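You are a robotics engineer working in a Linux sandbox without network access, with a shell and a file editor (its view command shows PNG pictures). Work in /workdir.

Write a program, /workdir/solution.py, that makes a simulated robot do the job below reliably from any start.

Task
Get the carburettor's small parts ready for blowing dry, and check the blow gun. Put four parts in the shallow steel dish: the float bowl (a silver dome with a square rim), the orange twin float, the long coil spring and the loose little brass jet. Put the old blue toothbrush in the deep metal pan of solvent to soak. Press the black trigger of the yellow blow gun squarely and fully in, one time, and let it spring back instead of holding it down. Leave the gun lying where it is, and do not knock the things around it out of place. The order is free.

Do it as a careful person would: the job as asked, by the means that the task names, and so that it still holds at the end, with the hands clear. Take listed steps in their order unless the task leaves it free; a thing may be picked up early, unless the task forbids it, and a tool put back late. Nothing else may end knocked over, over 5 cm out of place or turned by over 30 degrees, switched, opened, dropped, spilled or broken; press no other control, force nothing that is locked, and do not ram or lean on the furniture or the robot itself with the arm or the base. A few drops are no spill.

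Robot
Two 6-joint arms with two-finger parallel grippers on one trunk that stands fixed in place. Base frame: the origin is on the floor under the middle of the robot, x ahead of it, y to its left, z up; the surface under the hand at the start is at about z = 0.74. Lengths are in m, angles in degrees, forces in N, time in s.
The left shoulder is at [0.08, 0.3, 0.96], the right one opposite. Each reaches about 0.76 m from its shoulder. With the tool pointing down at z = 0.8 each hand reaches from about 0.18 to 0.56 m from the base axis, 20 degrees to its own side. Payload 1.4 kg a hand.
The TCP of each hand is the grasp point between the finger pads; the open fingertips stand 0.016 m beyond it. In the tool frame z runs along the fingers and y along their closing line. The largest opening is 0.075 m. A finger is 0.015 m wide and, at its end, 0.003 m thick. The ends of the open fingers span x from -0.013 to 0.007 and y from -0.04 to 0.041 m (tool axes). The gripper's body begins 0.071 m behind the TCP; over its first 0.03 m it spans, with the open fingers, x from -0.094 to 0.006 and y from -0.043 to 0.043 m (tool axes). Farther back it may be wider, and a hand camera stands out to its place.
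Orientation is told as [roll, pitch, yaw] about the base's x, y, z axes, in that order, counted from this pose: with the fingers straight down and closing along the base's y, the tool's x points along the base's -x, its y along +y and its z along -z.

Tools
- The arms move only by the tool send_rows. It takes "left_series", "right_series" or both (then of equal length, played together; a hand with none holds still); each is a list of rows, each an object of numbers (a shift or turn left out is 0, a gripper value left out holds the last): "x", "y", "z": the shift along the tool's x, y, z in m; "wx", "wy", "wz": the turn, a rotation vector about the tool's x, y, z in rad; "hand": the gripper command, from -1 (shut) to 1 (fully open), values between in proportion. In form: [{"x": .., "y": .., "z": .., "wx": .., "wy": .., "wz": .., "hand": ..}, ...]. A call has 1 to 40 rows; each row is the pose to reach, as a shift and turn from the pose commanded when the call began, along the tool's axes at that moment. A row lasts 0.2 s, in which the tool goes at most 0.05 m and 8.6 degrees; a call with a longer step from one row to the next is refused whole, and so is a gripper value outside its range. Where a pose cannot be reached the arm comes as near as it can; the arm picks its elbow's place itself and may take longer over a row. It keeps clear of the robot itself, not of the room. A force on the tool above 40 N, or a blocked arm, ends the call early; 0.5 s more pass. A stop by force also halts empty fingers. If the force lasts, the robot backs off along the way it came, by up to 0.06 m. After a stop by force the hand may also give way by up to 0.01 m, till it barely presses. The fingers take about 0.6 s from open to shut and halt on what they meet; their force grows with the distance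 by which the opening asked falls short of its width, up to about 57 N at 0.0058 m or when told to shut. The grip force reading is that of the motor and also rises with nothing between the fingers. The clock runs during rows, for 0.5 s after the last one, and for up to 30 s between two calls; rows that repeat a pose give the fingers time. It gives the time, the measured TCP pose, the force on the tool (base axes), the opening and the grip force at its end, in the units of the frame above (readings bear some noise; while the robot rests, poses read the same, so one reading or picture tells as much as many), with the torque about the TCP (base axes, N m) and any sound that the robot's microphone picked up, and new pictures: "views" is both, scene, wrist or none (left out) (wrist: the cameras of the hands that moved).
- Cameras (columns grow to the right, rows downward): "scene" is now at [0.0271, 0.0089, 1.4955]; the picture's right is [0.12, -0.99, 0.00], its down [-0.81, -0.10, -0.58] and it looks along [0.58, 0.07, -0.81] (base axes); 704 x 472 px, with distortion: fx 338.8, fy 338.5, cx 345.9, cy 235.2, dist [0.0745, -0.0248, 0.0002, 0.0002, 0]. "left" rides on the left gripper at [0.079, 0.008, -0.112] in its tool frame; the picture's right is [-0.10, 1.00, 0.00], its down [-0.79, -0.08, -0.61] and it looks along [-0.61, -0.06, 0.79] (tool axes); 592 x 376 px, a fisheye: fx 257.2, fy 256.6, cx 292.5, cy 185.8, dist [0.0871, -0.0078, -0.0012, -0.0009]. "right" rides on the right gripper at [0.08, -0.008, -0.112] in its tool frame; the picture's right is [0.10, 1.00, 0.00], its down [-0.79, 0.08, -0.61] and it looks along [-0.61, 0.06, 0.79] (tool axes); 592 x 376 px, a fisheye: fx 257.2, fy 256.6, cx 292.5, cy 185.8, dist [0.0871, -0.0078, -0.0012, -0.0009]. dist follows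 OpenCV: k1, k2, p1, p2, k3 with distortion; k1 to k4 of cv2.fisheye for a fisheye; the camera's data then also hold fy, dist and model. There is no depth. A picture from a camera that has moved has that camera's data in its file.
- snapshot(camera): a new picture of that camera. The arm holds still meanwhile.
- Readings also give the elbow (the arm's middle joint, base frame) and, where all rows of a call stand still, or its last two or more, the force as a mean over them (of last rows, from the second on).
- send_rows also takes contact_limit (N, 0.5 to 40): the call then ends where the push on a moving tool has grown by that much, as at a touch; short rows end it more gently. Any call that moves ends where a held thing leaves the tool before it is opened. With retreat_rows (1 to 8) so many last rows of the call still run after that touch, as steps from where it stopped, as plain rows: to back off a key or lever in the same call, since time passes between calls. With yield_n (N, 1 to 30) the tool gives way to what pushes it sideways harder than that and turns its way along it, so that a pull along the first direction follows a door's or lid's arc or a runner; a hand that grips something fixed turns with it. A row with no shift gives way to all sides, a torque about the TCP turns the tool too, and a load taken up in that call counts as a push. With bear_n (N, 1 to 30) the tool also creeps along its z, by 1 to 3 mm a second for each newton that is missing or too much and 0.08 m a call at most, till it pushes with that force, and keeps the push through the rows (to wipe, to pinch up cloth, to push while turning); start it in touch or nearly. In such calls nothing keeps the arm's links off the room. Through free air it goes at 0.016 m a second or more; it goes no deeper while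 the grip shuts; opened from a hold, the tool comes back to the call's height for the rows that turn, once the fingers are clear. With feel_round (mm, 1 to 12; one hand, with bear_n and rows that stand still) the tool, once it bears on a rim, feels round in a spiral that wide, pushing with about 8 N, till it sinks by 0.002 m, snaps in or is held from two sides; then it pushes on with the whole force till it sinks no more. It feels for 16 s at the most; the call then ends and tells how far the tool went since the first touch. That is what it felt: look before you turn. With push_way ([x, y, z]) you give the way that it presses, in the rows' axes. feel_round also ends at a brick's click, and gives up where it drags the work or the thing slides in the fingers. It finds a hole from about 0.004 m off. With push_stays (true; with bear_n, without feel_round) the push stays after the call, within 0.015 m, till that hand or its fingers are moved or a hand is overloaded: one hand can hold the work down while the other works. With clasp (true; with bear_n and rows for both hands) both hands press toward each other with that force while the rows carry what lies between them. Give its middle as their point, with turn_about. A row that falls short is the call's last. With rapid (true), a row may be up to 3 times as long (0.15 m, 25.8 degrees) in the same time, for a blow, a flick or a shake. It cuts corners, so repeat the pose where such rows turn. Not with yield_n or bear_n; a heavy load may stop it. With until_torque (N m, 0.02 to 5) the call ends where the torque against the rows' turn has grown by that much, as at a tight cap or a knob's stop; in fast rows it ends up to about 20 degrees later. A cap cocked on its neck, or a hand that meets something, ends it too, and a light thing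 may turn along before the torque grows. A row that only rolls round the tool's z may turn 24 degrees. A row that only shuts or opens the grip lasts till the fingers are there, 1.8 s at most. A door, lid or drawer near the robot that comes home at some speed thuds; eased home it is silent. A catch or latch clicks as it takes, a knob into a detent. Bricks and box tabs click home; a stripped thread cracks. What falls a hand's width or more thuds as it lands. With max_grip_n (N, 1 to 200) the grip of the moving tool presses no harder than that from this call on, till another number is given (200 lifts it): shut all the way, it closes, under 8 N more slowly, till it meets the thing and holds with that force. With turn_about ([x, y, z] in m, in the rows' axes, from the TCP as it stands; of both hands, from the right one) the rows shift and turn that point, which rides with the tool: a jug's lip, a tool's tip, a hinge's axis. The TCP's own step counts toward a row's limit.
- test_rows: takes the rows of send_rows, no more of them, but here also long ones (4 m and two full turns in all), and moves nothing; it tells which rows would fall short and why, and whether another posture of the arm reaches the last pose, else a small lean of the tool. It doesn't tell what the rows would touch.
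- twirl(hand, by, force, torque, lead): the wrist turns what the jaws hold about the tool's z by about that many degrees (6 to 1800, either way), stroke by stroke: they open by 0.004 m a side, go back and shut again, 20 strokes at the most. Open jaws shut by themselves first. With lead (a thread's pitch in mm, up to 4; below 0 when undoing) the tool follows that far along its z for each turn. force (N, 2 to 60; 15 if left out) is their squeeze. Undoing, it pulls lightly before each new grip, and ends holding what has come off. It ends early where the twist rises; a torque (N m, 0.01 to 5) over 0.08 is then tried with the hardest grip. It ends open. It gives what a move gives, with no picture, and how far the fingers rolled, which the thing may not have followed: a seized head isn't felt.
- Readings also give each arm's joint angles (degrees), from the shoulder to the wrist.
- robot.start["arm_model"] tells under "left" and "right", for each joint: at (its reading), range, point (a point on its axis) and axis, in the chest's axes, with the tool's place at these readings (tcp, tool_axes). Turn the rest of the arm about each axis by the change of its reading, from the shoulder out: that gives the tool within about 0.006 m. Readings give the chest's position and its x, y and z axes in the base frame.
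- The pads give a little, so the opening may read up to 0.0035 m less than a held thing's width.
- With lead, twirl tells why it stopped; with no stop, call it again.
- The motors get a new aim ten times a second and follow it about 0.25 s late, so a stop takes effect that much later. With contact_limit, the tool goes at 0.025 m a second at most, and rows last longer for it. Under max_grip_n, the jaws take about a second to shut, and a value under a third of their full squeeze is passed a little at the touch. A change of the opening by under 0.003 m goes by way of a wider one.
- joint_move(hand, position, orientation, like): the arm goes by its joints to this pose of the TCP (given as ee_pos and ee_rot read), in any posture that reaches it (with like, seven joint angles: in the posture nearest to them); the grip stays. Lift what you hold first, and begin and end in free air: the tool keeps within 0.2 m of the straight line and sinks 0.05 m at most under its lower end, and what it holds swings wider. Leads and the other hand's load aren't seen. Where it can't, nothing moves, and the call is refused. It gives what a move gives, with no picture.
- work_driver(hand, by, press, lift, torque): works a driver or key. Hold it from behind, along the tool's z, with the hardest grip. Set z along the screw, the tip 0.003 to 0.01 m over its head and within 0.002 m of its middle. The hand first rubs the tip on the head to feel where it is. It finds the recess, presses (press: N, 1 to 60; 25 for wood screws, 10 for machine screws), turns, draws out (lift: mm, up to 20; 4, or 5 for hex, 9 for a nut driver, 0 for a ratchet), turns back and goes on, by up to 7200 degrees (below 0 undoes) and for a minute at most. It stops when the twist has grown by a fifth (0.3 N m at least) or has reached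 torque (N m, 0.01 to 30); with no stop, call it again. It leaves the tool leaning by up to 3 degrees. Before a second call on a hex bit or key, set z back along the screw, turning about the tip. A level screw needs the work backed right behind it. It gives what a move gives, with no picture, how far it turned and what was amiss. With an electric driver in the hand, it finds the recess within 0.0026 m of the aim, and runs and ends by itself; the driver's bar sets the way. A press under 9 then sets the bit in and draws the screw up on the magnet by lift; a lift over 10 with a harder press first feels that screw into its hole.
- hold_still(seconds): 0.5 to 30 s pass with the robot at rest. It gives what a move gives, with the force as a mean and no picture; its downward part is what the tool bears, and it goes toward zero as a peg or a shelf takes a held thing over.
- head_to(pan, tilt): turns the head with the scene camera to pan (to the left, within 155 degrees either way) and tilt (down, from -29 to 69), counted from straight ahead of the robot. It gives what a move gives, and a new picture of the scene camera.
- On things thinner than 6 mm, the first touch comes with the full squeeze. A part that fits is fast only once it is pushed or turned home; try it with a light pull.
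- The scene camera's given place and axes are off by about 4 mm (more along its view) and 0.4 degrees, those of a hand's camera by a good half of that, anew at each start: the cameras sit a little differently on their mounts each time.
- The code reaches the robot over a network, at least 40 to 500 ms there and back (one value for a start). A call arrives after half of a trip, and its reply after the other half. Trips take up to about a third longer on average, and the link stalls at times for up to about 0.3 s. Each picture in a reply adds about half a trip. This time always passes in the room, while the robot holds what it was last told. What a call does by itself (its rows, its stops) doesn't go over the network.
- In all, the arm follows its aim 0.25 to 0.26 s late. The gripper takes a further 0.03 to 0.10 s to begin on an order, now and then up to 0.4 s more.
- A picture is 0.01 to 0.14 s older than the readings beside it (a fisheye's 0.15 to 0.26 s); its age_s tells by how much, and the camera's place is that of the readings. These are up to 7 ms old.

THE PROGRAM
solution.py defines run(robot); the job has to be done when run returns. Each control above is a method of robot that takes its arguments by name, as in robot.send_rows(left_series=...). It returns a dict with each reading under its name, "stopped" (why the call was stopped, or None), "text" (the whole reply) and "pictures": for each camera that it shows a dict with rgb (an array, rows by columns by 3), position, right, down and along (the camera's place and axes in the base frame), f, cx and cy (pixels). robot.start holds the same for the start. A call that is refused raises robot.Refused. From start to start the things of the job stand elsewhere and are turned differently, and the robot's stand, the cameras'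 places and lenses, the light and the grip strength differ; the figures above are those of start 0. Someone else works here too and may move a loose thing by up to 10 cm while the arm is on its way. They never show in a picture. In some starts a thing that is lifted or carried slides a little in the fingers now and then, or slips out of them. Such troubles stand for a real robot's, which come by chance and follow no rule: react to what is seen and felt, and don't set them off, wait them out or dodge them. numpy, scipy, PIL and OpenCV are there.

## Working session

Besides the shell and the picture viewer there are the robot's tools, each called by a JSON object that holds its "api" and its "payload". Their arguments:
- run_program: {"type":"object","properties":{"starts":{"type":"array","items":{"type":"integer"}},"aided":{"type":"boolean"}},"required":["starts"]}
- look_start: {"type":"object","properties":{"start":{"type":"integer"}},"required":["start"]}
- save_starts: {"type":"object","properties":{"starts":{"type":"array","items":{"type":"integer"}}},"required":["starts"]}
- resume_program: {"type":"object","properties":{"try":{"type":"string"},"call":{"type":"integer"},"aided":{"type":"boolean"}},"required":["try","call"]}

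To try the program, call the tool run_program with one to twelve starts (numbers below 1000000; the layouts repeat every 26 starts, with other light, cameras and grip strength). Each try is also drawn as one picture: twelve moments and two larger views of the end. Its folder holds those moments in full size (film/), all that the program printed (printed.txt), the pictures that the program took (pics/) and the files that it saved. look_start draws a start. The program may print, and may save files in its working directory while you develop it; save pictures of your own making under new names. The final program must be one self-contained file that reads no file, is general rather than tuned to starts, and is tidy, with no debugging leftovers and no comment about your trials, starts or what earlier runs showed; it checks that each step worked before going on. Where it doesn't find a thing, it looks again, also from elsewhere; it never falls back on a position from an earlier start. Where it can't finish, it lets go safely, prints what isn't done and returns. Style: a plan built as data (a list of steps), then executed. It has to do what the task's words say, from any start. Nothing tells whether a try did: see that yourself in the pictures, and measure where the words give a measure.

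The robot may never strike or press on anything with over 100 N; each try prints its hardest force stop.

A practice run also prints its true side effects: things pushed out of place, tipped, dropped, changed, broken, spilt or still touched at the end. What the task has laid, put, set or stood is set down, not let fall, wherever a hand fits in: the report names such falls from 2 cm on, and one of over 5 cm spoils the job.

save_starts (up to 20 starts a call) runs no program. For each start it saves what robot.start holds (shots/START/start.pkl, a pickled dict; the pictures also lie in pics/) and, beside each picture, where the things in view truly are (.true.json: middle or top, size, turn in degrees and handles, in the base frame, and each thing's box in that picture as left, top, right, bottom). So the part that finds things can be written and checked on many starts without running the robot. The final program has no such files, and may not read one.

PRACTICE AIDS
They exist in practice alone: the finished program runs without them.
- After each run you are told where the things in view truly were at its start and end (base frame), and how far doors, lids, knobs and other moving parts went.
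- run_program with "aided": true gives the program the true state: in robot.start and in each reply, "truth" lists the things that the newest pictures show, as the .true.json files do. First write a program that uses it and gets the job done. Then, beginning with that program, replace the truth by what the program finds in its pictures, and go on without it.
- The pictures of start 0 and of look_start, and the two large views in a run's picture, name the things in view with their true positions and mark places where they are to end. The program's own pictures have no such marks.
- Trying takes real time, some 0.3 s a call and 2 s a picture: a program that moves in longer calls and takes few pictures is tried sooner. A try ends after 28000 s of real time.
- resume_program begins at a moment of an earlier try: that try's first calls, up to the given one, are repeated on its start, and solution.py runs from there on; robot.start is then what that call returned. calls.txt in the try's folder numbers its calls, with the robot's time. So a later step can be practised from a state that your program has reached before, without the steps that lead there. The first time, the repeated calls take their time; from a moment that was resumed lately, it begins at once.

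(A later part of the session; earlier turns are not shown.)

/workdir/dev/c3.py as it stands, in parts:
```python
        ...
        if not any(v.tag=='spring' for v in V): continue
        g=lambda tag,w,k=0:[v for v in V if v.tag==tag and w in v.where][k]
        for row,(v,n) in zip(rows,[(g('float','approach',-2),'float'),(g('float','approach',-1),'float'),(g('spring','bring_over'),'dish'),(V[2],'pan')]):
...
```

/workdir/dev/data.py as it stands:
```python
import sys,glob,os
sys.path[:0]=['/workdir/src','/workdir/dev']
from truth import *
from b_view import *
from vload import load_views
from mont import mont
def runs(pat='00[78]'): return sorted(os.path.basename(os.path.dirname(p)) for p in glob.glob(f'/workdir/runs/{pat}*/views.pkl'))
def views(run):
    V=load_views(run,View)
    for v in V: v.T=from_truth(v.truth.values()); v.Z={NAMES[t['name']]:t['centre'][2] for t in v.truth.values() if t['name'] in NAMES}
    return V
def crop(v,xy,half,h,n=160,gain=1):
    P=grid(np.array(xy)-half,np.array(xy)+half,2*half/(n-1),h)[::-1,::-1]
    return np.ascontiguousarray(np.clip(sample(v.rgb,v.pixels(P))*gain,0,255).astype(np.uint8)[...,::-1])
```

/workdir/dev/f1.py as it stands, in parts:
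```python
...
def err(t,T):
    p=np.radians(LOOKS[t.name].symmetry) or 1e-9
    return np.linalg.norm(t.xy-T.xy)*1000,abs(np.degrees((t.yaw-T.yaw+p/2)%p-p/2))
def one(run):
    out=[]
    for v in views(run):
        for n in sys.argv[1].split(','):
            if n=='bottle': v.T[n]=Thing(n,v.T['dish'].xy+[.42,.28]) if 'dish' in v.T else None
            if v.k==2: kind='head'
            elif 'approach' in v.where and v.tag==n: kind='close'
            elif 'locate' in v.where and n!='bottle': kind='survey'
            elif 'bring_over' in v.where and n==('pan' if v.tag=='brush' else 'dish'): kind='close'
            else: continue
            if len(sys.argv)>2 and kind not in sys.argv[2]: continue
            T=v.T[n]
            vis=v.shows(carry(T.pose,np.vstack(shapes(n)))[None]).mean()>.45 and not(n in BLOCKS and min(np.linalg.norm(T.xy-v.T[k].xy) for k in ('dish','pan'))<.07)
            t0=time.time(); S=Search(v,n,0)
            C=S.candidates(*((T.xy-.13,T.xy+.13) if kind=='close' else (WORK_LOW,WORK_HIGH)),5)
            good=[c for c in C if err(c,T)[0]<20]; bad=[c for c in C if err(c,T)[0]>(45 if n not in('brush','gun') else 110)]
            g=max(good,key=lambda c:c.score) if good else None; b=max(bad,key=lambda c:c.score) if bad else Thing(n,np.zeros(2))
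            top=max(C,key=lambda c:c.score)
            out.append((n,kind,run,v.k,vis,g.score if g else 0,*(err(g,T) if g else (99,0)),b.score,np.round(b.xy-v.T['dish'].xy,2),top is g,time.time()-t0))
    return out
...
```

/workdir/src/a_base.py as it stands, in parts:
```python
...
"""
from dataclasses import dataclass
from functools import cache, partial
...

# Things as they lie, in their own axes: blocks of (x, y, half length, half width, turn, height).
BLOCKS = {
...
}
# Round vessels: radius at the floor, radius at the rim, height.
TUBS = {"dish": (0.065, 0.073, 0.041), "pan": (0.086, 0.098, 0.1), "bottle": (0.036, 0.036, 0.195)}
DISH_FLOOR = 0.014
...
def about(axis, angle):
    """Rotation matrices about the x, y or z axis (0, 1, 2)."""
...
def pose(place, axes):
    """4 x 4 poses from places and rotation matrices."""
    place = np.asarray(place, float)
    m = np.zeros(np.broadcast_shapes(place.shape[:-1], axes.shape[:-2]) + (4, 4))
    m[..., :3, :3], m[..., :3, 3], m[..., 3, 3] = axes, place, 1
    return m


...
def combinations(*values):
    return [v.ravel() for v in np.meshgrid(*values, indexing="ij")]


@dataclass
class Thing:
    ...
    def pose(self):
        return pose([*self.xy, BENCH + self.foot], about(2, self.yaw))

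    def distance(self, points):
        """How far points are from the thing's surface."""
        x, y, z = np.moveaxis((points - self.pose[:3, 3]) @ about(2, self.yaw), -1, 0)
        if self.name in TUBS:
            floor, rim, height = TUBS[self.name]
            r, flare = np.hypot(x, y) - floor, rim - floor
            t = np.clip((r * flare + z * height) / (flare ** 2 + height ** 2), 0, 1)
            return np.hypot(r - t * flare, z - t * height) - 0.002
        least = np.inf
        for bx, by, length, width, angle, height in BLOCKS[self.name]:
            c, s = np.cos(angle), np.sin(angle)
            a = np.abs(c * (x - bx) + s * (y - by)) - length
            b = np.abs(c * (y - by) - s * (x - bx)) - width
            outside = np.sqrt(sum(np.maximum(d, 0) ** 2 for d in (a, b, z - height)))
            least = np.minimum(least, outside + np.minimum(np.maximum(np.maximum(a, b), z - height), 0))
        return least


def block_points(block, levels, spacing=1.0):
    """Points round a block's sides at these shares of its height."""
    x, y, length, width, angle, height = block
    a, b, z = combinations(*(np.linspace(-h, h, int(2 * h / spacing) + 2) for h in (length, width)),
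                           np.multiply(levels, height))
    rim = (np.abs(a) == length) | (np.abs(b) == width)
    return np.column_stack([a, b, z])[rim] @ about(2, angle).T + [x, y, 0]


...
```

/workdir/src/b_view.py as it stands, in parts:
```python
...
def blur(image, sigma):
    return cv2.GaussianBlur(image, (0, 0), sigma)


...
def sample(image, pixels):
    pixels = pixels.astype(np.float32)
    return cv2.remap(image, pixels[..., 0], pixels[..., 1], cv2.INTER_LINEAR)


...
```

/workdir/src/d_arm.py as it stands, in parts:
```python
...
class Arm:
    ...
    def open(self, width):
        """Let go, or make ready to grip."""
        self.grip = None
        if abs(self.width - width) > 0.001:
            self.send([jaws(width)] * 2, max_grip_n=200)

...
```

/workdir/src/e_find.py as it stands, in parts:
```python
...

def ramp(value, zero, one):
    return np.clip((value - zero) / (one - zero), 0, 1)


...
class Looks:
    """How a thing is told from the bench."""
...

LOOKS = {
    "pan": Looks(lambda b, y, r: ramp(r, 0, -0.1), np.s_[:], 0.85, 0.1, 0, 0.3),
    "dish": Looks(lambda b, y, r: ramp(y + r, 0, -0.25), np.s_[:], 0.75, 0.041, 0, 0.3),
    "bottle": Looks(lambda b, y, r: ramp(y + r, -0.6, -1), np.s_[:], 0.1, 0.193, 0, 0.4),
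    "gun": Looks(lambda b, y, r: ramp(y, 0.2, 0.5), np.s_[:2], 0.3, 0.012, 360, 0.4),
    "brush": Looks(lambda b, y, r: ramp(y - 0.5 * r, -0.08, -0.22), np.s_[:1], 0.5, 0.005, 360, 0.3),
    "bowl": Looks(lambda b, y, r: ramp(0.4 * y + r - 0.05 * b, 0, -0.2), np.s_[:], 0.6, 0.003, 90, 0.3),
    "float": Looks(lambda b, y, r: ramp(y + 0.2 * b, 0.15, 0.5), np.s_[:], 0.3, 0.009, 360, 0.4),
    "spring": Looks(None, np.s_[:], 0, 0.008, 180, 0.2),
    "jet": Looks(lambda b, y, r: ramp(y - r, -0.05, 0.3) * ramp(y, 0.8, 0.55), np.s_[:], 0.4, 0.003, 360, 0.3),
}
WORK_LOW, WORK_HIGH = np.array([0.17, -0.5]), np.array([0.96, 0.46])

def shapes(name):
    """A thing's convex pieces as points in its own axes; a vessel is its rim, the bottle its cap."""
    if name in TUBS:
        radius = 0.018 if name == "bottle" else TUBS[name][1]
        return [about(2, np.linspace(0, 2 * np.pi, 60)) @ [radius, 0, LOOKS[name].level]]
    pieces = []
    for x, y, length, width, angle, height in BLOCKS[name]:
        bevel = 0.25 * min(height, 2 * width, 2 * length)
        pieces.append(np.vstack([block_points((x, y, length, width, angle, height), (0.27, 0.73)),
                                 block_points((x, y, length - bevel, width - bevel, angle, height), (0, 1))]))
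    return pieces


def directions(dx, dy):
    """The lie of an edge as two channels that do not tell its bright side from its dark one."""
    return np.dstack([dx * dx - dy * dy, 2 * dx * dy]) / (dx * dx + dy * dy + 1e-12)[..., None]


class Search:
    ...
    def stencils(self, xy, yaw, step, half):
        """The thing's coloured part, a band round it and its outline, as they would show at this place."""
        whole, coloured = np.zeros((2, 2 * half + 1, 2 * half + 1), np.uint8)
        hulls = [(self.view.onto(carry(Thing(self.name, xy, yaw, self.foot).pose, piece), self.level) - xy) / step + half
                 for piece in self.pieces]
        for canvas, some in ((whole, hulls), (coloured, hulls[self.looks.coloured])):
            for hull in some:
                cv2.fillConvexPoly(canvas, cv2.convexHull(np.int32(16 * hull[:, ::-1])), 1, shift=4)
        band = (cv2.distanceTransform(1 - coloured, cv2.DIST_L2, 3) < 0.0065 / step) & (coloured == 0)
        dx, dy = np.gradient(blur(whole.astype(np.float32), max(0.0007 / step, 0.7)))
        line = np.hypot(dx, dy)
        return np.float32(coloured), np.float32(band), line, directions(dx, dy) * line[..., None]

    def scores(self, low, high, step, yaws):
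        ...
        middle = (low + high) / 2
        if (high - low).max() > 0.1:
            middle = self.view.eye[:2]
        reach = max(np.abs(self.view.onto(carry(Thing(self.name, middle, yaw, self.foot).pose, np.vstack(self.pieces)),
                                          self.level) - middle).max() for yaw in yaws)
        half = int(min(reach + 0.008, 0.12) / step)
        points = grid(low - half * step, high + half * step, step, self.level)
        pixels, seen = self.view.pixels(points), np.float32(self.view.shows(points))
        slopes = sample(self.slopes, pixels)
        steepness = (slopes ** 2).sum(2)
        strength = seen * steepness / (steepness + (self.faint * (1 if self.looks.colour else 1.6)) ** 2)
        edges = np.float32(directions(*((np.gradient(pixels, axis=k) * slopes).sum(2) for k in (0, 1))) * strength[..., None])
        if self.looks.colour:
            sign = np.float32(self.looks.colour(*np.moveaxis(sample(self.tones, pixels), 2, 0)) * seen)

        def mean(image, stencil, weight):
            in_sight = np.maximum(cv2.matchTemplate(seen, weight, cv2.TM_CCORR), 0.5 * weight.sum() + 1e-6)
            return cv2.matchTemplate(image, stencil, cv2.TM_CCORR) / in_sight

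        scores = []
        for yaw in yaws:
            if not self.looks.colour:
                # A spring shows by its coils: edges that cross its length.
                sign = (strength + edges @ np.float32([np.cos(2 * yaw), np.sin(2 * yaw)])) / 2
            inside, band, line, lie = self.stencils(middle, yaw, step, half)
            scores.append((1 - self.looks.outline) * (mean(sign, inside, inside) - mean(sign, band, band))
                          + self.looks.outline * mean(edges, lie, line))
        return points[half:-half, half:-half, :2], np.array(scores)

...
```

View /workdir/tmp/m.png

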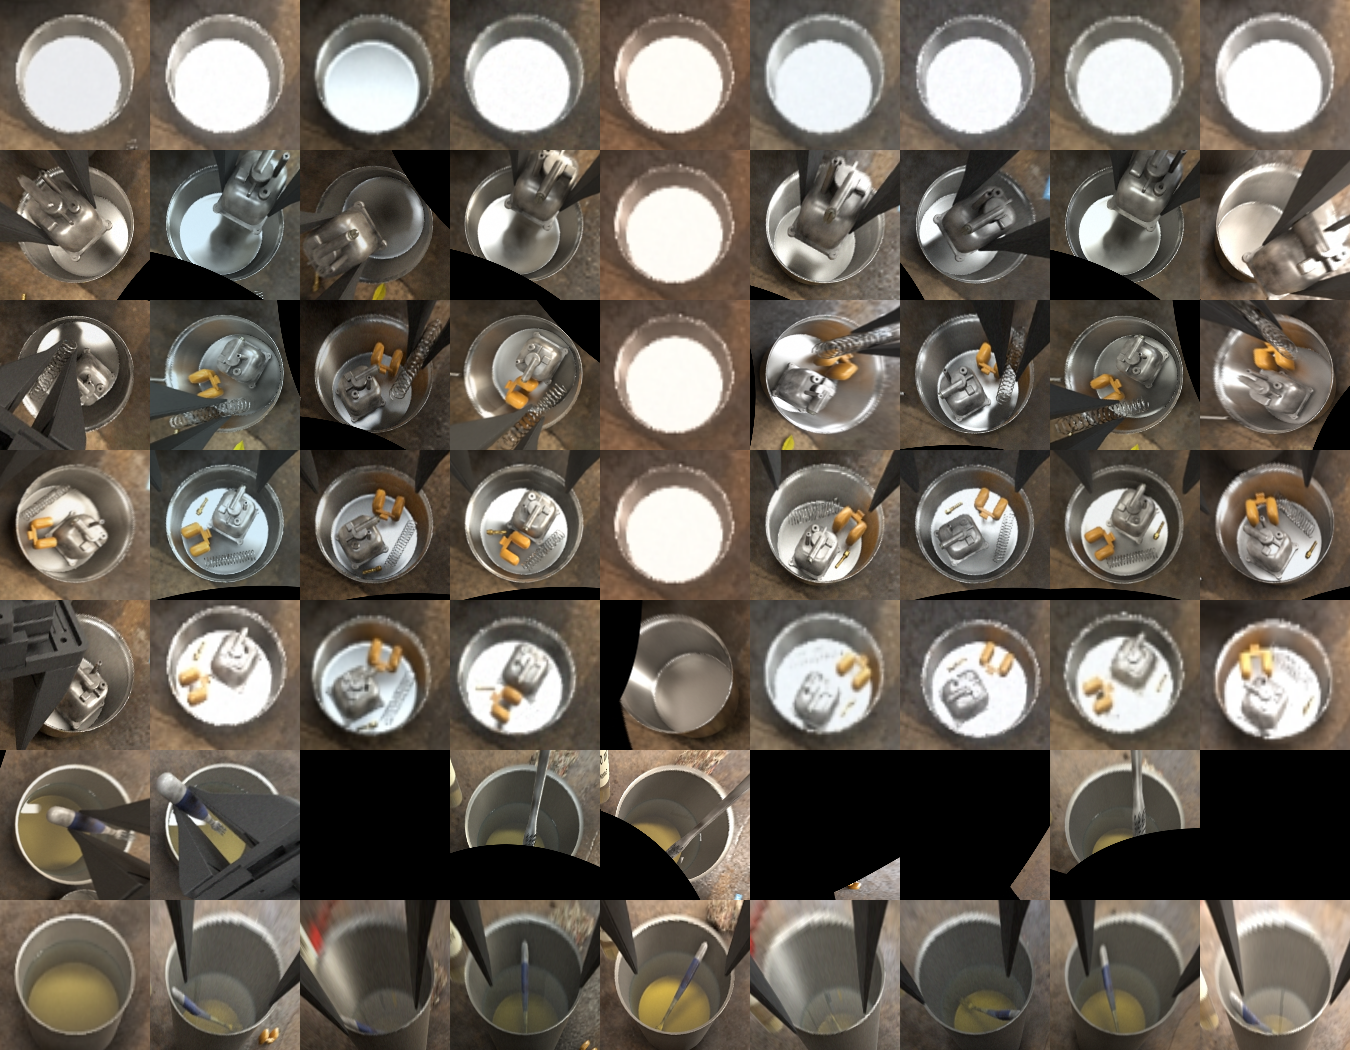

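```bash
cd /workdir/dev; sed -i "s/g=lambda tag,w,k=0:\[v for v in V if v.tag==tag and w in v.where\]\[k\]/g=lambda tag,w,k=0:([v for v in V if v.tag==tag and w in v.where] or [V[2]])[k]/" c3.py; python3 c3.py
```

```text
float [1. 2.] float [1. 2.] dish [ 2. -1.] pan [-3.  4.] 
float [ 6. -0.] float [6. 0.] dish [4. 1.] pan [-4.  3.] 
float [3. 3.] float [3. 4.] dish [2. 5.] pan [-5.  4.] 
float [3. 1.] float [2. 1.] dish [4. 4.] pan [-3.  5.] 
float [ 2. -0.] float [ 3. -1.] dish [-2.  1.] pan [-5.  3.] 
float [ 3. -0.] float [4. 1.] dish [-0.  3.] pan [-4.  3.] 
float [ 2. -1.] float [ 2. -1.] dish [2. 2.] pan [-5.  3.] 
float [ 3. -1.] float [ 4. -2.] dish [-2.  2.] pan [-5.  3.] 
```

View /workdir/tmp/m.png

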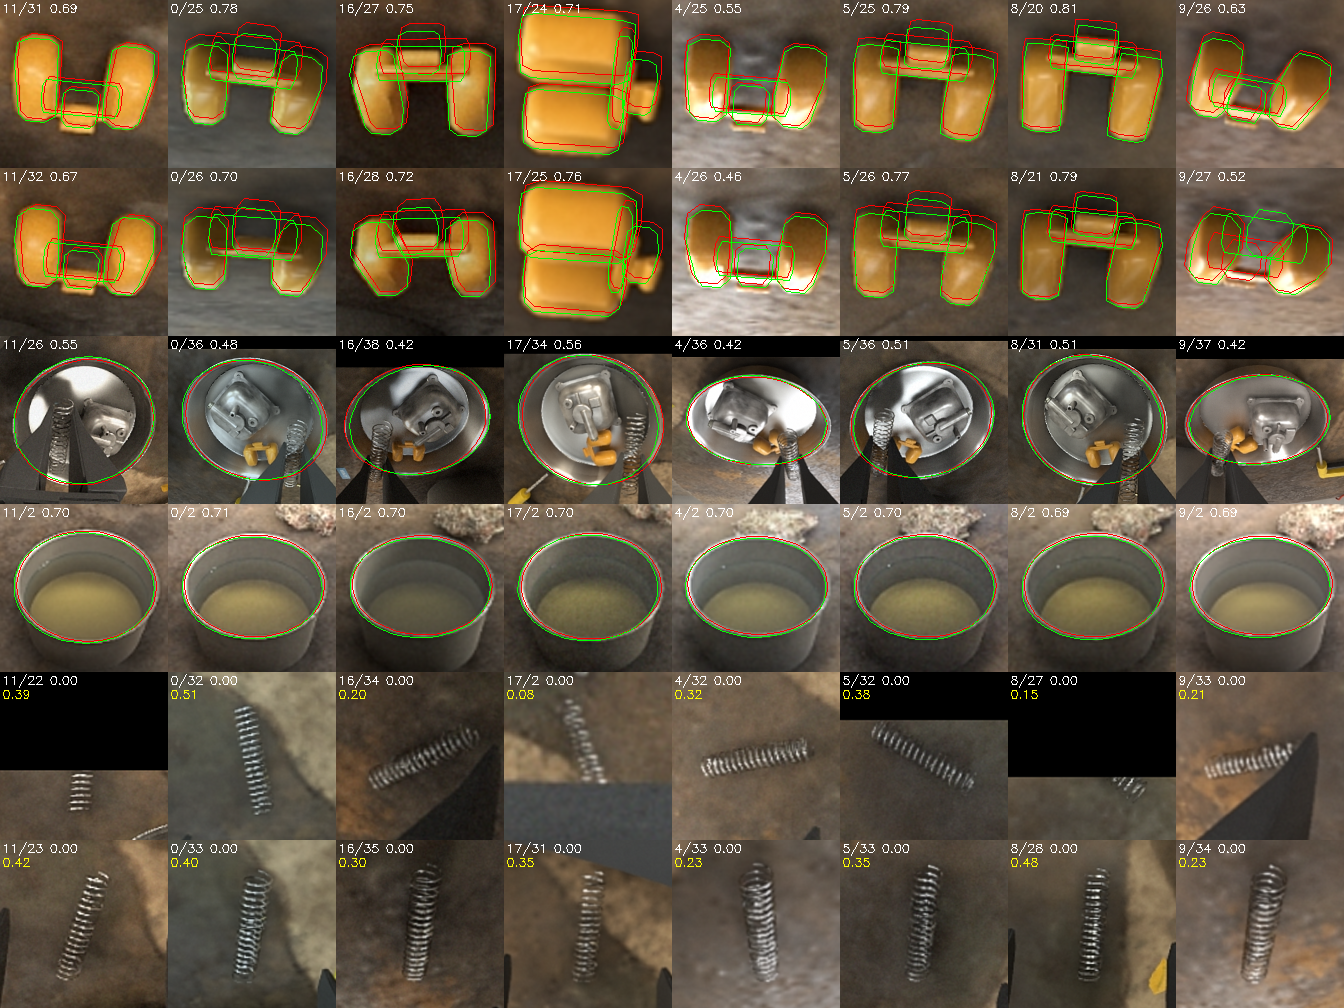

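```bash
cd /workdir; python3 - <<'E'
s=open('src/a_base.py').read()
a=s.index('# Things as they lie'); b=s.index('# Round vessels')
s=s[:a]+'''# Things as they lie, as blocks in their own axes; length and width are counted from the middle.
Block = namedtuple("Block", "x y length width top bottom turn", defaults=(0, 0))
BLOCKS = {
    "bowl": [Block(0, 0, 0.0285, 0.0285, 0.003), Block(0, 0, 0.025, 0.025, 0.024),
             Block(0, 0, 0.013, 0.013, 0.038)],
    "float": [Block(0, 0.0143, 0.014, 0.0062, 0.017), Block(0, -0.0143, 0.014, 0.0062, 0.017),
              Block(0.0135, 0, 0.002, 0.013, 0.0105, 0.007), Block(0.018, 0, 0.0035, 0.0055, 0.012, 0.006)],
    "spring": [Block(0, 0, 0.036, 0.007, 0.015)],
    "jet": [Block(0.0045, 0, 0.0095, 0.0024, 0.006), Block(-0.009, 0, 0.0045, 0.0036, 0.007)],
    "brush": [Block(-0.036, 0, 0.035, 0.007, 0.009), Block(-0.083, 0, 0.012, 0.007, 0.009),
              Block(0.03, 0, 0.03, 0.0035, 0.009), Block(0.078, 0, 0.017, 0.006, 0.016)],
    "gun": [Block(0, 0, 0.048, 0.0125, 0.021), Block(0.045, -0.0215, 0.034, 0.0105, 0.021, turn=-1.29),
            Block(0.011, -0.0383, 0.03, 0.0027, 0.017, 0.003, 0.09),
            Block(0.0655, -0.094, 0.041, 0.002, 0.013, 0.008, -1.29), Block(-0.06, 0, 0.012, 0.006, 0.016, 0.004)],
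}
'''+s[b:]
s=s.replace('from dataclasses','from collections import namedtuple\nfrom dataclasses')
s=s.replace('"pan": (0.086, 0.098, 0.1)','"pan": (0.086, 0.098, 0.101)')
s=s.replace("for bx, by, length, width, angle, height in BLOCKS","for bx, by, length, width, height, _, angle in BLOCKS")
a=s.index('def block_points')
s=s[:a]+'''def block_points(block, heights, inset=0.0, spacing=1.0):
    """Points round a block's sides at these heights."""
    halves = block.length - inset, block.width - inset
    a, b, z = combinations(*(np.linspace(-h, h, int(2 * h / spacing) + 2) for h in halves), heights)
    rim = (np.abs(a) == halves[0]) | (np.abs(b) == halves[1])
    return np.column_stack([a, b, z])[rim] @ about(2, block.turn).T + [block.x, block.y, 0]


@cache
def thing_points(name):
    return np.vstack([block_points(block, (0, block.top), spacing=0.009) for block in BLOCKS[name]])
'''
open('src/a_base.py','w').write(s)
s=open('src/e_find.py').read()
a=s.index('    for x, y, length'); b=s.index('    return pieces')
s=s[:a]+'''    for block in BLOCKS[name]:
        bevel = min(block.top - block.bottom, 2 * block.width, 2 * block.length) / 4
        pieces.append(np.vstack([block_points(block, (block.bottom + bevel, block.top - bevel)),
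                                 block_points(block, (block.bottom, block.top), bevel)]))
'''+s[b:]
a=s.index('def ramp'); b=s.index('@dataclass')
s=s[:a]+s[b:]
a=s.index('LOOKS = {'); b=s.index('WORK_LOW, WORK_HIGH =')
s=s[:a]+'''LOOKS = {
    "pan": Looks(lambda b, y, r: -10 * r, np.s_[:], 0.9, 0.101, 0, 0.3),
    "dish": Looks(lambda b, y, r: -4 * (y + r), np.s_[:], 0.75, 0.041, 0, 0.3),
    "bottle": Looks(lambda b, y, r: -2.5 * (y + r + 0.6), np.s_[:], 0.1, 0.193, 0, 0.45),
    "gun": Looks(lambda b, y, r: 3.3 * (y - 0.2), np.s_[:2], 0.3, 0.012, 360, 0.4),
    "brush": Looks(lambda b, y, r: -7 * (y - 0.5 * r + 0.08), np.s_[:1], 0.5, 0.005, 360, 0.3),
    "bowl": Looks(lambda b, y, r: 0.25 * b - 2 * y - 5 * r, np.s_[:], 0.6, 0.003, 90, 0.3),
    "float": Looks(lambda b, y, r: 3 * (y + 0.2 * b + 0.5 * r - 0.2), np.s_[:], 0.3, 0.009, 360, 0.4),
    "spring": Looks(None, np.s_[:], 0, 0.008, 180, 0.2),
    "jet": Looks(lambda b, y, r: 6 * (y - 0.5 * r + 0.1 * b), np.s_[:], 0.3, 0.003, 360, 0.3),
}
'''+s[b:]
s=s.replace("max(0.0007 / step, 0.7)","max((0.002 if self.name == \"pan\" else 0.0007) / step, 0.7)")
a=s.index('        slopes = sample(self.slopes'); b=s.index('        def mean(')
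s=s[:a]+'''        slopes = sample(self.slopes, pixels)
        steepness = seen * (slopes ** 2).sum(2)
        lies = np.float32(directions(*((np.gradient(pixels, axis=k) * slopes).sum(2) for k in (0, 1))))
        edges = lies * (steepness / (steepness + self.faint ** 2))[..., None]
        if self.name == "spring":
            steepness, lies = (blur(image, 0.0012 / step) for image in (steepness, lies * steepness[..., None]))
        else:
            sign = self.looks.colour(*np.moveaxis(sample(self.tones, pixels), 2, 0))
            if self.name == "jet":
                # Only what is thin counts.
                disc = cv2.getStructuringElement(cv2.MORPH_ELLIPSE, (2 * round(0.0055 / step) + 1,) * 2)
                sign = cv2.morphologyEx(np.minimum(sign, 2.4), cv2.MORPH_TOPHAT, disc)
            sign = np.clip(sign, 0, 1) * seen

'''+s[b:]
s=s.replace('''            if not self.looks.colour:
''','''            if self.name == "spring":
''').replace('''                sign = (strength + edges @ np.float32([np.cos(2 * yaw), np.sin(2 * yaw)])) / 2
''','''                coils = (steepness + lies @ np.float32([np.cos(2 * yaw), np.sin(2 * yaw)])) / 2
                sign = coils / (0.75 * coils + 0.25 * steepness + 3 * self.faint ** 2)
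''')
open('src/e_find.py','w').write(s)
s=open('dev/f1.py').read()
s=s.replace("            good=[c","            C=[c for c in C if err(c,T)[0]<20 or all(o.distance(c.pose[:3,3])>.006 and (k in BLOCKS or np.linalg.norm(o.xy-c.xy)>TUBS[k][1]) for k,o in v.T.items() if k!=n and o)] or [Thing(n,np.zeros(2))]\n            good=[c").replace(".mean()>.45",".mean()>(.45 if kind=='close' else .8)")
open('dev/f1.py','w').write(s)
E
cd dev; export OMP_NUM_THREADS=1 OPENBLAS_NUM_THREADS=1; time python3 f1.py pan,float,spring,jet
```

```text
float close 18 score [0.51 0.58 0.74] mm [3.6 5.6] deg [0.9 5.2] false [0.1  0.17 0.21] [ 0.15 -0.13] t 1.1 MISS []
float head 9 score [0.42 0.46 0.58] mm [2.3 4.7] deg [0.9 2.9] false [0.29 0.48 0.49] [-0.21 -0.07] t 1.4 MISS []
float survey 0 score  mm  deg  false [0.3  0.43 0.52] [-0.17  0.02] t 1.5 MISS []
jet close 15 score [0.54 0.59 0.66] mm [1.  2.3] deg [  1.  172.8] false [0.2  0.23 0.24] [-0.04  0.06] t 0.6 MISS []
jet head 9 score [0.31 0.31 0.44] mm [1.5 2.2] deg [  1.9 178.1] false [0.22 0.3  0.31] [0.51 0.31] t 1.3 MISS []
jet survey 22 score [0.39 0.51 0.67] mm [1.1 2.4] deg [1.4 6.7] false [0.26 0.32 0.68] [-0.12  0.01] t 1.2 MISS [('start11', 39)]
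pan close 4 score [0.4  0.44 0.54] mm [ 6.6 11. ] deg [0. 0.] false [0.12 0.16 0.17] [0.38 0.14] t 0.6 MISS []
pan head 9 score [0.69 0.69 0.7 ] mm [6.  7.1] deg [0. 0.] false [0.2  0.23 0.27] [-0.13  0.13] t 0.7 MISS []
pan survey 0 score  mm  deg  false [0.2  0.25 0.36] [ 0.23 -0.44] t 0.7 MISS []
spring close 16 score [0.31 0.33 0.49] mm [ 3.1 14.1] deg [0.5 1.7] false [0.07 0.11 0.11] [-0.08 -0.  ] t 1.0 MISS []
spring head 7 score [0. 0. 0.] mm [99. 99.] deg [0. 0.] false [0.25 0.27 0.27] [0.5  0.29] t 1.5 MISS [('start11', 2), ('start0', 2), ('start16', 2), ('start4', 2), ('start5', 2), ('start8', 2)]
spring survey 5 score [0.27 0.33 0.46] mm [1.7 7.6] deg [1. 2.] false [0.2  0.26 0.27] [-0.11  0.29] t 1.5 MISS []
real	1m56.172s
user	3m35.531s
sys	0m1.432s
```

```bash
cd /workdir && ls . src dev runs && wc -l src/* dev/* && cat src/a_base.py src/b_view.py
```

```text
.:
__pycache__
dev
pics
runs
shots
solution.py
src
start0
tmp

dev:
aided.py
c1.py
c2.py
c3.py
data.py
e1.py
f1.py
geo.py
hook.py
kin.py
lay.py
mk.sh
mont.py
p1.py
p2.py
p3.py
reg.py
s1.py
t1.py
t2.py
t3.py
t4.py
t5.py
t6.py
t7.py
t8.py
t9.py
tr.sh
truth.py
vload.py
x1.py
x2.py
x_common.py

runs:
003_start11
004_start11
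005_start11
005_start4
006_start11
007_start11
008_start0
008_start16
008_start17
008_start2
008_start4
008_start5
008_start8
008_start9

src:
a_base.py
b_view.py
c_plan.py
d_arm.py
e_find.py
f_job.py
  136 src/a_base.py
  188 src/b_view.py
  282 src/c_plan.py
  143 src/d_arm.py
  131 src/e_find.py
  212 src/f_job.py
   26 dev/aided.py
   11 dev/c1.py
    8 dev/c2.py
   21 dev/c3.py
   14 dev/data.py
   22 dev/e1.py
   35 dev/f1.py
   57 dev/geo.py
   64 dev/hook.py
   35 dev/kin.py
   18 dev/lay.py
    6 dev/mk.sh
   12 dev/mont.py
   39 dev/p1.py
   25 dev/p2.py
   14 dev/p3.py
   76 dev/reg.py
   17 dev/s1.py
   18 dev/t1.py
   12 dev/t2.py
   16 dev/t3.py
   30 dev/t4.py
   11 dev/t5.py
   24 dev/t6.py
   25 dev/t7.py
   19 dev/t8.py
   31 dev/t9.py
    2 dev/tr.sh
   18 dev/truth.py
    6 dev/vload.py
   46 dev/x1.py
   51 dev/x2.py
   31 dev/x_common.py
 1932 total
"""Put the carburettor's parts in the dish, soak the toothbrush and test the blow gun.

The head camera gives a map of the bench. Each hand picture is matched to the bench's grain in
that map, which tells where the hand truly is. Things are found by colour and outline, and grips
are chosen among many by reach and clearance. The job itself is the list PLAN at the end.
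Lengths are in m; angles are in rad unless they are said to be degrees.
"""
from collections import namedtuple
from dataclasses import dataclass
from functools import cache, partial
from itertools import product
from operator import itemgetter

import cv2
import numpy as np
from scipy.spatial.transform import Rotation

BENCH = 0.74
STAND_FRONT, STAND_TOP = 0.166, 0.852
UP = np.array([0.0, 0.0, 1.0])
DOWN = np.diag([-1.0, 1.0, -1.0])
SIGN = {"left": 1.0, "right": -1.0}
WIDEST = 0.075

# Things as they lie, as blocks in their own axes; length and width are counted from the middle.
Block = namedtuple("Block", "x y length width top bottom turn", defaults=(0, 0))
BLOCKS = {
    "bowl": [Block(0, 0, 0.0285, 0.0285, 0.003), Block(0, 0, 0.025, 0.025, 0.024),
             Block(0, 0, 0.013, 0.013, 0.038)],
    "float": [Block(0, 0.0143, 0.014, 0.0062, 0.017), Block(0, -0.0143, 0.014, 0.0062, 0.017),
              Block(0.0135, 0, 0.002, 0.013, 0.0105, 0.007), Block(0.018, 0, 0.0035, 0.0055, 0.012, 0.006)],
    "spring": [Block(0, 0, 0.036, 0.007, 0.015)],
    "jet": [Block(0.0045, 0, 0.0095, 0.0024, 0.006), Block(-0.009, 0, 0.0045, 0.0036, 0.007)],
    "brush": [Block(-0.036, 0, 0.035, 0.007, 0.009), Block(-0.083, 0, 0.012, 0.007, 0.009),
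              Block(0.03, 0, 0.03, 0.0035, 0.009), Block(0.078, 0, 0.017, 0.006, 0.016)],
    "gun": [Block(0, 0, 0.048, 0.0125, 0.021), Block(0.045, -0.0215, 0.034, 0.0105, 0.021, turn=-1.29),
            Block(0.011, -0.0383, 0.03, 0.0027, 0.017, 0.003, 0.09),
            Block(0.0655, -0.094, 0.041, 0.002, 0.013, 0.008, -1.29), Block(-0.06, 0, 0.012, 0.006, 0.016, 0.004)],
}
# Round vessels: radius at the floor, radius at the rim, height.
TUBS = {"dish": (0.065, 0.073, 0.041), "pan": (0.086, 0.098, 0.101), "bottle": (0.036, 0.036, 0.195)}
DISH_FLOOR = 0.014


class Trouble(Exception):
    """A step has not worked and may be tried again."""


# ---------------------------------------------------------------- poses

def about(axis, angle):
    """Rotation matrices about the x, y or z axis (0, 1, 2)."""
    angle = np.asarray(angle, float)
    i, j = (axis + 1) % 3, (axis + 2) % 3
    m = np.zeros(angle.shape + (3, 3))
    m[..., axis, axis] = 1
    m[..., i, i] = m[..., j, j] = np.cos(angle)
    m[..., j, i], m[..., i, j] = np.sin(angle), -np.sin(angle)
    return m


def turn(vector):
    return Rotation.from_rotvec(vector).as_matrix()


def turn_of(matrix):
    return Rotation.from_matrix(matrix).as_rotvec()


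def pose(place, axes):
    """4 x 4 poses from places and rotation matrices."""
    place = np.asarray(place, float)
    m = np.zeros(np.broadcast_shapes(place.shape[:-1], axes.shape[:-2]) + (4, 4))
    m[..., :3, :3], m[..., :3, 3], m[..., 3, 3] = axes, place, 1
    return m


def shifted(poses, shift):
    return pose(poses[..., :3, 3] + shift, poses[..., :3, :3])


def carry(poses, points):
    """Points given in the axes of each pose, in the outer axes."""
    return points @ np.swapaxes(poses[..., :3, :3], -1, -2) + poses[..., None, :3, 3]


def facing(yaw, lean):
    """Tool axes with a level closing line; with a lean over 0 the fingers point ahead."""
    return about(2, yaw) @ about(1, -np.asarray(lean)) @ DOWN


def combinations(*values):
    return [v.ravel() for v in np.meshgrid(*values, indexing="ij")]


@dataclass
class Thing:
    name: str
    xy: np.ndarray
    yaw: float = 0.0
    foot: float = 0.0
    score: float = 0.0

    @property
    def pose(self):
        return pose([*self.xy, BENCH + self.foot], about(2, self.yaw))

    def distance(self, points):
        """How far points are from the thing's surface."""
        x, y, z = np.moveaxis((points - self.pose[:3, 3]) @ about(2, self.yaw), -1, 0)
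        if self.name in TUBS:
            floor, rim, height = TUBS[self.name]
            r, flare = np.hypot(x, y) - floor, rim - floor
            t = np.clip((r * flare + z * height) / (flare ** 2 + height ** 2), 0, 1)
            return np.hypot(r - t * flare, z - t * height) - 0.002
        least = np.inf
        for bx, by, length, width, height, _, angle in BLOCKS[self.name]:
            c, s = np.cos(angle), np.sin(angle)
            a = np.abs(c * (x - bx) + s * (y - by)) - length
            b = np.abs(c * (y - by) - s * (x - bx)) - width
            outside = np.sqrt(sum(np.maximum(d, 0) ** 2 for d in (a, b, z - height)))
            least = np.minimum(least, outside + np.minimum(np.maximum(np.maximum(a, b), z - height), 0))
        return least


def block_points(block, heights, inset=0.0, spacing=1.0):
    """Points round a block's sides at these heights."""
    halves = block.length - inset, block.width - inset
    a, b, z = combinations(*(np.linspace(-h, h, int(2 * h / spacing) + 2) for h in halves), heights)
    rim = (np.abs(a) == halves[0]) | (np.abs(b) == halves[1])
    return np.column_stack([a, b, z])[rim] @ about(2, block.turn).T + [block.x, block.y, 0]


@cache
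def thing_points(name):
    return np.vstack([block_points(block, (0, block.top), spacing=0.009) for block in BLOCKS[name]])
from a_base import *

# ---------------------------------------------------------------- pictures

def blur(image, sigma):
    return cv2.GaussianBlur(image, (0, 0), sigma)


def masked_blur(image, mask, sigma):
    weight = mask.astype(np.float32)
    total = blur(weight, sigma) + 1e-4
    if image.ndim == 3:
        weight, total = weight[..., None], total[..., None]
    return blur(image * weight, sigma) / total


def sample(image, pixels):
    pixels = pixels.astype(np.float32)
    return cv2.remap(image, pixels[..., 0], pixels[..., 1], cv2.INTER_LINEAR)


def grid(low, high, step, height=0.0):
    """Points of a level plane at this height over the bench; rows run along x, columns along y."""
    x, y = np.meshgrid(*(np.arange(a, b + step / 2, step) for a, b in zip(low, high)), indexing="ij")
    return np.dstack([x, y, np.full_like(x, BENCH + height)])


class View:
    """A picture with its lens, its camera's pose, and a mask of the pixels that show the room."""

    def __init__(self, picture):
        self.rgb = np.asarray(picture["rgb"], np.float32)
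        axes = np.column_stack([picture["right"], picture["down"], picture["along"]])
        self.pose = pose(picture["position"], turn(turn_of(axes)))
        self.focal = np.array([picture["f"], picture.get("fy", picture["f"])])
        self.centre = np.array([picture["cx"], picture["cy"]])
        self.fisheye = picture.get("model") == "fisheye"
        self.dist = np.asarray(picture.get("dist", np.zeros(5)), float)
        v, u = np.indices(self.rgb.shape[:2])
        in_circle = np.hypot(u - self.centre[0], v - self.centre[1]) < 1.2 * self.focal[0]
        self.mask = (in_circle | (not self.fisheye)).astype(np.float32)
        self.matched = False

    @property
    def eye(self):
        return self.pose[:3, 3]

    def pixels(self, points, camera=None):
        camera = self.pose if camera is None else camera
        q, k = (points - camera[:3, 3]) @ camera[:3, :3], self.dist
        r = np.hypot(q[..., 0], q[..., 1]) + 1e-12
        if self.fisheye:
            t = np.arctan2(r, q[..., 2])
            scale = np.polyval([k[3], k[2], k[1], k[0], 1], np.minimum(t * t, 2))
        else:
            t = r / np.maximum(q[..., 2], 1e-3)
            scale = np.polyval([k[4], k[1], k[0], 1], np.minimum(t * t, 3))
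        return np.clip(q[..., :2] * (t * scale / r)[..., None] * self.focal + self.centre, -9999, 9999)

    def shows(self, points):
        """Which points are in the picture, sharp enough, and not behind the hand or the robot's stand."""
        rays = points - self.eye
        pixel_size = (rays ** 2).sum(-1) / np.maximum(-rays[..., 2], 1e-3) / self.focal[0]
        past_stand = np.minimum(points[..., 0], self.onto(points, STAND_TOP - BENCH)[..., 0]) > STAND_FRONT + 0.004
        return (sample(self.mask, self.pixels(points)) > 0.99) & (pixel_size < 0.009) & past_stand

    def hide(self, pixels, margin=5):
        hull = cv2.convexHull(np.round(pixels).astype(np.int32))
        cv2.fillConvexPoly(self.mask, hull, 0)
        cv2.polylines(self.mask, [hull], True, 0, 2 * margin)

    def onto(self, points, height):
        """Where points appear on the level plane at this height over the bench."""
        rays = points - self.eye
        return self.eye[:2] + rays[..., :2] * (BENCH + height - self.eye[2]) / np.minimum(rays[..., 2:], -0.01)


class BenchMap:
    """The bench's grain as the head camera sees it; hand pictures are matched to it."""
    LOW, HIGH, STEP, PATCH = (0.13, -0.7), (1.05, 0.7), 0.002, 12

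    def __init__(self, view):
        self.points = grid(self.LOW, self.HIGH, self.STEP)
        self.grain = self.grain_of(view)[0]
        logs = sample(np.log(view.rgb + 8), view.pixels(self.points))
        marks = np.linalg.norm(blur(logs, 1.5) - blur(logs, 10), axis=2) > 0.5
        self.bare = cv2.dilate(marks.astype(np.uint8), np.ones((25, 25))) == 0

    def is_bare(self, points):
        return sample(self.bare.astype(np.float32), ((points[..., :2] - self.LOW) / self.STEP)[..., ::-1]) > 0.5

    def grain_of(self, view):
        logs = np.log(blur(view.rgb, 0.7) + 8)
        flat = sample(np.dstack([logs.mean(2), 1.5 * (logs[..., 0] - logs[..., 2])]), view.pixels(self.points))
        seen = view.shows(self.points)
        grain = masked_blur(flat, seen, 1) - masked_blur(flat, seen, 5)
        strength = np.sqrt(masked_blur((grain ** 2).sum(2), seen, 3) + 0.015 ** 2)
        return grain * (seen / strength)[..., None], seen

    def pairs(self, view, reach):
        """Patches from all over the picture: where the view puts them, and where the map has them."""
        grain, seen = self.grain_of(view)
        h, size = self.PATCH, 2 * self.PATCH + 1
        padded = cv2.copyMakeBorder(self.grain, reach, reach, reach, reach, cv2.BORDER_CONSTANT)
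        corners = 5 * np.argwhere(cv2.blur(seen.astype(np.float32), (size, size))[h:-h:5, h:-h:5] > 0.8)
        tiles = view.pixels(self.points[corners[:, 0] + h, corners[:, 1] + h]) // 16
        found = []
        for i, j in corners[np.unique(tiles, axis=0, return_index=True)[1]]:
            fit = cv2.matchTemplate(padded[i:i + size + 2 * reach, j:j + size + 2 * reach],
                                    grain[i:i + size, j:j + size], cv2.TM_CCORR_NORMED)
            _, peak, _, (b, a) = cv2.minMaxLoc(fit)
            if peak > 0.4 and 0 < a < 2 * reach and 0 < b < 2 * reach:
                before, after = fit[[a - 1, a], [b, b - 1]], fit[[a + 1, a], [b, b + 1]]
                shift = (before - after) / (before + after - 2 * peak - 1e-6) / 2 + [a - reach, b - reach]
                found.append(self.points[i + h, j + h] + [[0, 0, 0], [*shift * self.STEP, 0]])
        return np.swapaxes(np.reshape(found, (-1, 2, 3)), 0, 1)

    def match(self, view, pivot):
        """Correct the view's pose, mostly by a turn about the pivot, and tell whether that worked."""
        first = view.pose
        for reaches in ((12, 4), (45, 12, 4)):
            view.matched = all(self.refine(view, pivot, reach) for reach in reaches)
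            if view.matched:
                break
            view.pose = first
        return view.matched

    def refine(self, view, pivot, reach):
        """Give the view the pose on which most patches agree, and tell whether enough do."""
        seen, mapped = self.pairs(view, reach)
        if len(seen) < 20:
            return False
        noise = np.hypot(0.8, 0.0008 * view.focal[0] / np.linalg.norm(seen - view.eye, axis=1))[:, None]
        pixels = view.pixels(seen)

        def camera(change):
            return pose(pivot + 0.004 * change[:3], turn(0.03 * change[3:])) @ shifted(view.pose, -pivot)

        def misses(change):
            return (pixels - view.pixels(mapped, camera(change))) / noise

        def solve(weights, miss):
            normal = np.einsum("...n,nia,nib->...ab", weights, slopes, slopes, optimize=True) + np.eye(6)
            return np.linalg.solve(normal, (weights @ np.einsum("nia,ni->na", slopes, miss))[..., None])[..., 0]

        miss = misses(np.zeros(6))
        slopes = np.dstack([(miss - misses(0.01 * unit)) / 0.01 for unit in np.eye(6)])
        fours = np.argsort(np.random.default_rng(0).random((400, len(seen)))) < 4
        guesses = solve(4.0 * fours, miss)
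        left = np.linalg.norm(miss[..., None] - slopes @ guesses.T, axis=1)
        change = guesses[np.minimum(left, 4).sum(0).argmin()]
        for scale in (4, 3, 2, 1.5, 1.5):
            miss = misses(change)
            change = change + solve(1 / (1 + (miss ** 2).sum(1) / scale ** 2) ** 2, miss)
        agreed = (np.linalg.norm(misses(change), axis=1) < 2).sum()
        view.pose = camera(change)
        return agreed >= (max(25, 0.45 * len(seen)) if reach < 10 else max(12, 0.15 * len(seen)))


def finger_edges():
    """Points on the outline of the open fingers in tool axes, and each a step along that outline."""
    z = np.linspace(0.011, -0.04, 18)
    knots = [-0.012, -0.006, 0, 0.01, 0.02, 0.03, 0.04]
    back = np.interp(-z, knots, [0.0038, 0.0045, 0.0055, 0.0075, 0.0113, 0.0154, 0.02])
    lines = []
    for side in (-1, 1):
        lines += [np.column_stack([0 * z + 0.006, side * (WIDEST / 2 + back), z])[::side],
                  np.column_stack([0.95 * z - 0.0212, side * (WIDEST / 2 + 0.0013 - 0.06 * z), z])[::-side]]
    return np.vstack([line[:-1] for line in lines]), np.vstack([line[1:] for line in lines])


def fit_mount(views, mount):
    """The hand camera's pose in tool axes, shifted so that the open fingers fit their outline."""
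    start, end = finger_edges()
    along = views[0].pixels(end, mount) - views[0].pixels(start, mount)
    across = 1.3 * along[:, ::-1] * [1, -1] / np.linalg.norm(along, axis=1)[:, None]
    best = np.zeros(3)
    for step in (0.001, 0.00025):
        shifts = best + np.column_stack(combinations(*[np.arange(-7, 8) * step] * 3))
        pixels = views[0].pixels((start + end) / 2 - shifts[:, None], mount)
        fit = -len(views) * (shifts ** 2).sum(1) / 0.004 ** 2
        for view in views:
            logs = np.log(blur(view.rgb, 0.8) + 8)
            warm = 2 * logs[..., 0] - logs[..., 2]
            fit = fit + np.tanh(sample(warm, pixels + across) - sample(warm, pixels - across)).sum(1)
        best = shifts[fit.argmax()]
    return shifted(mount, best)
```

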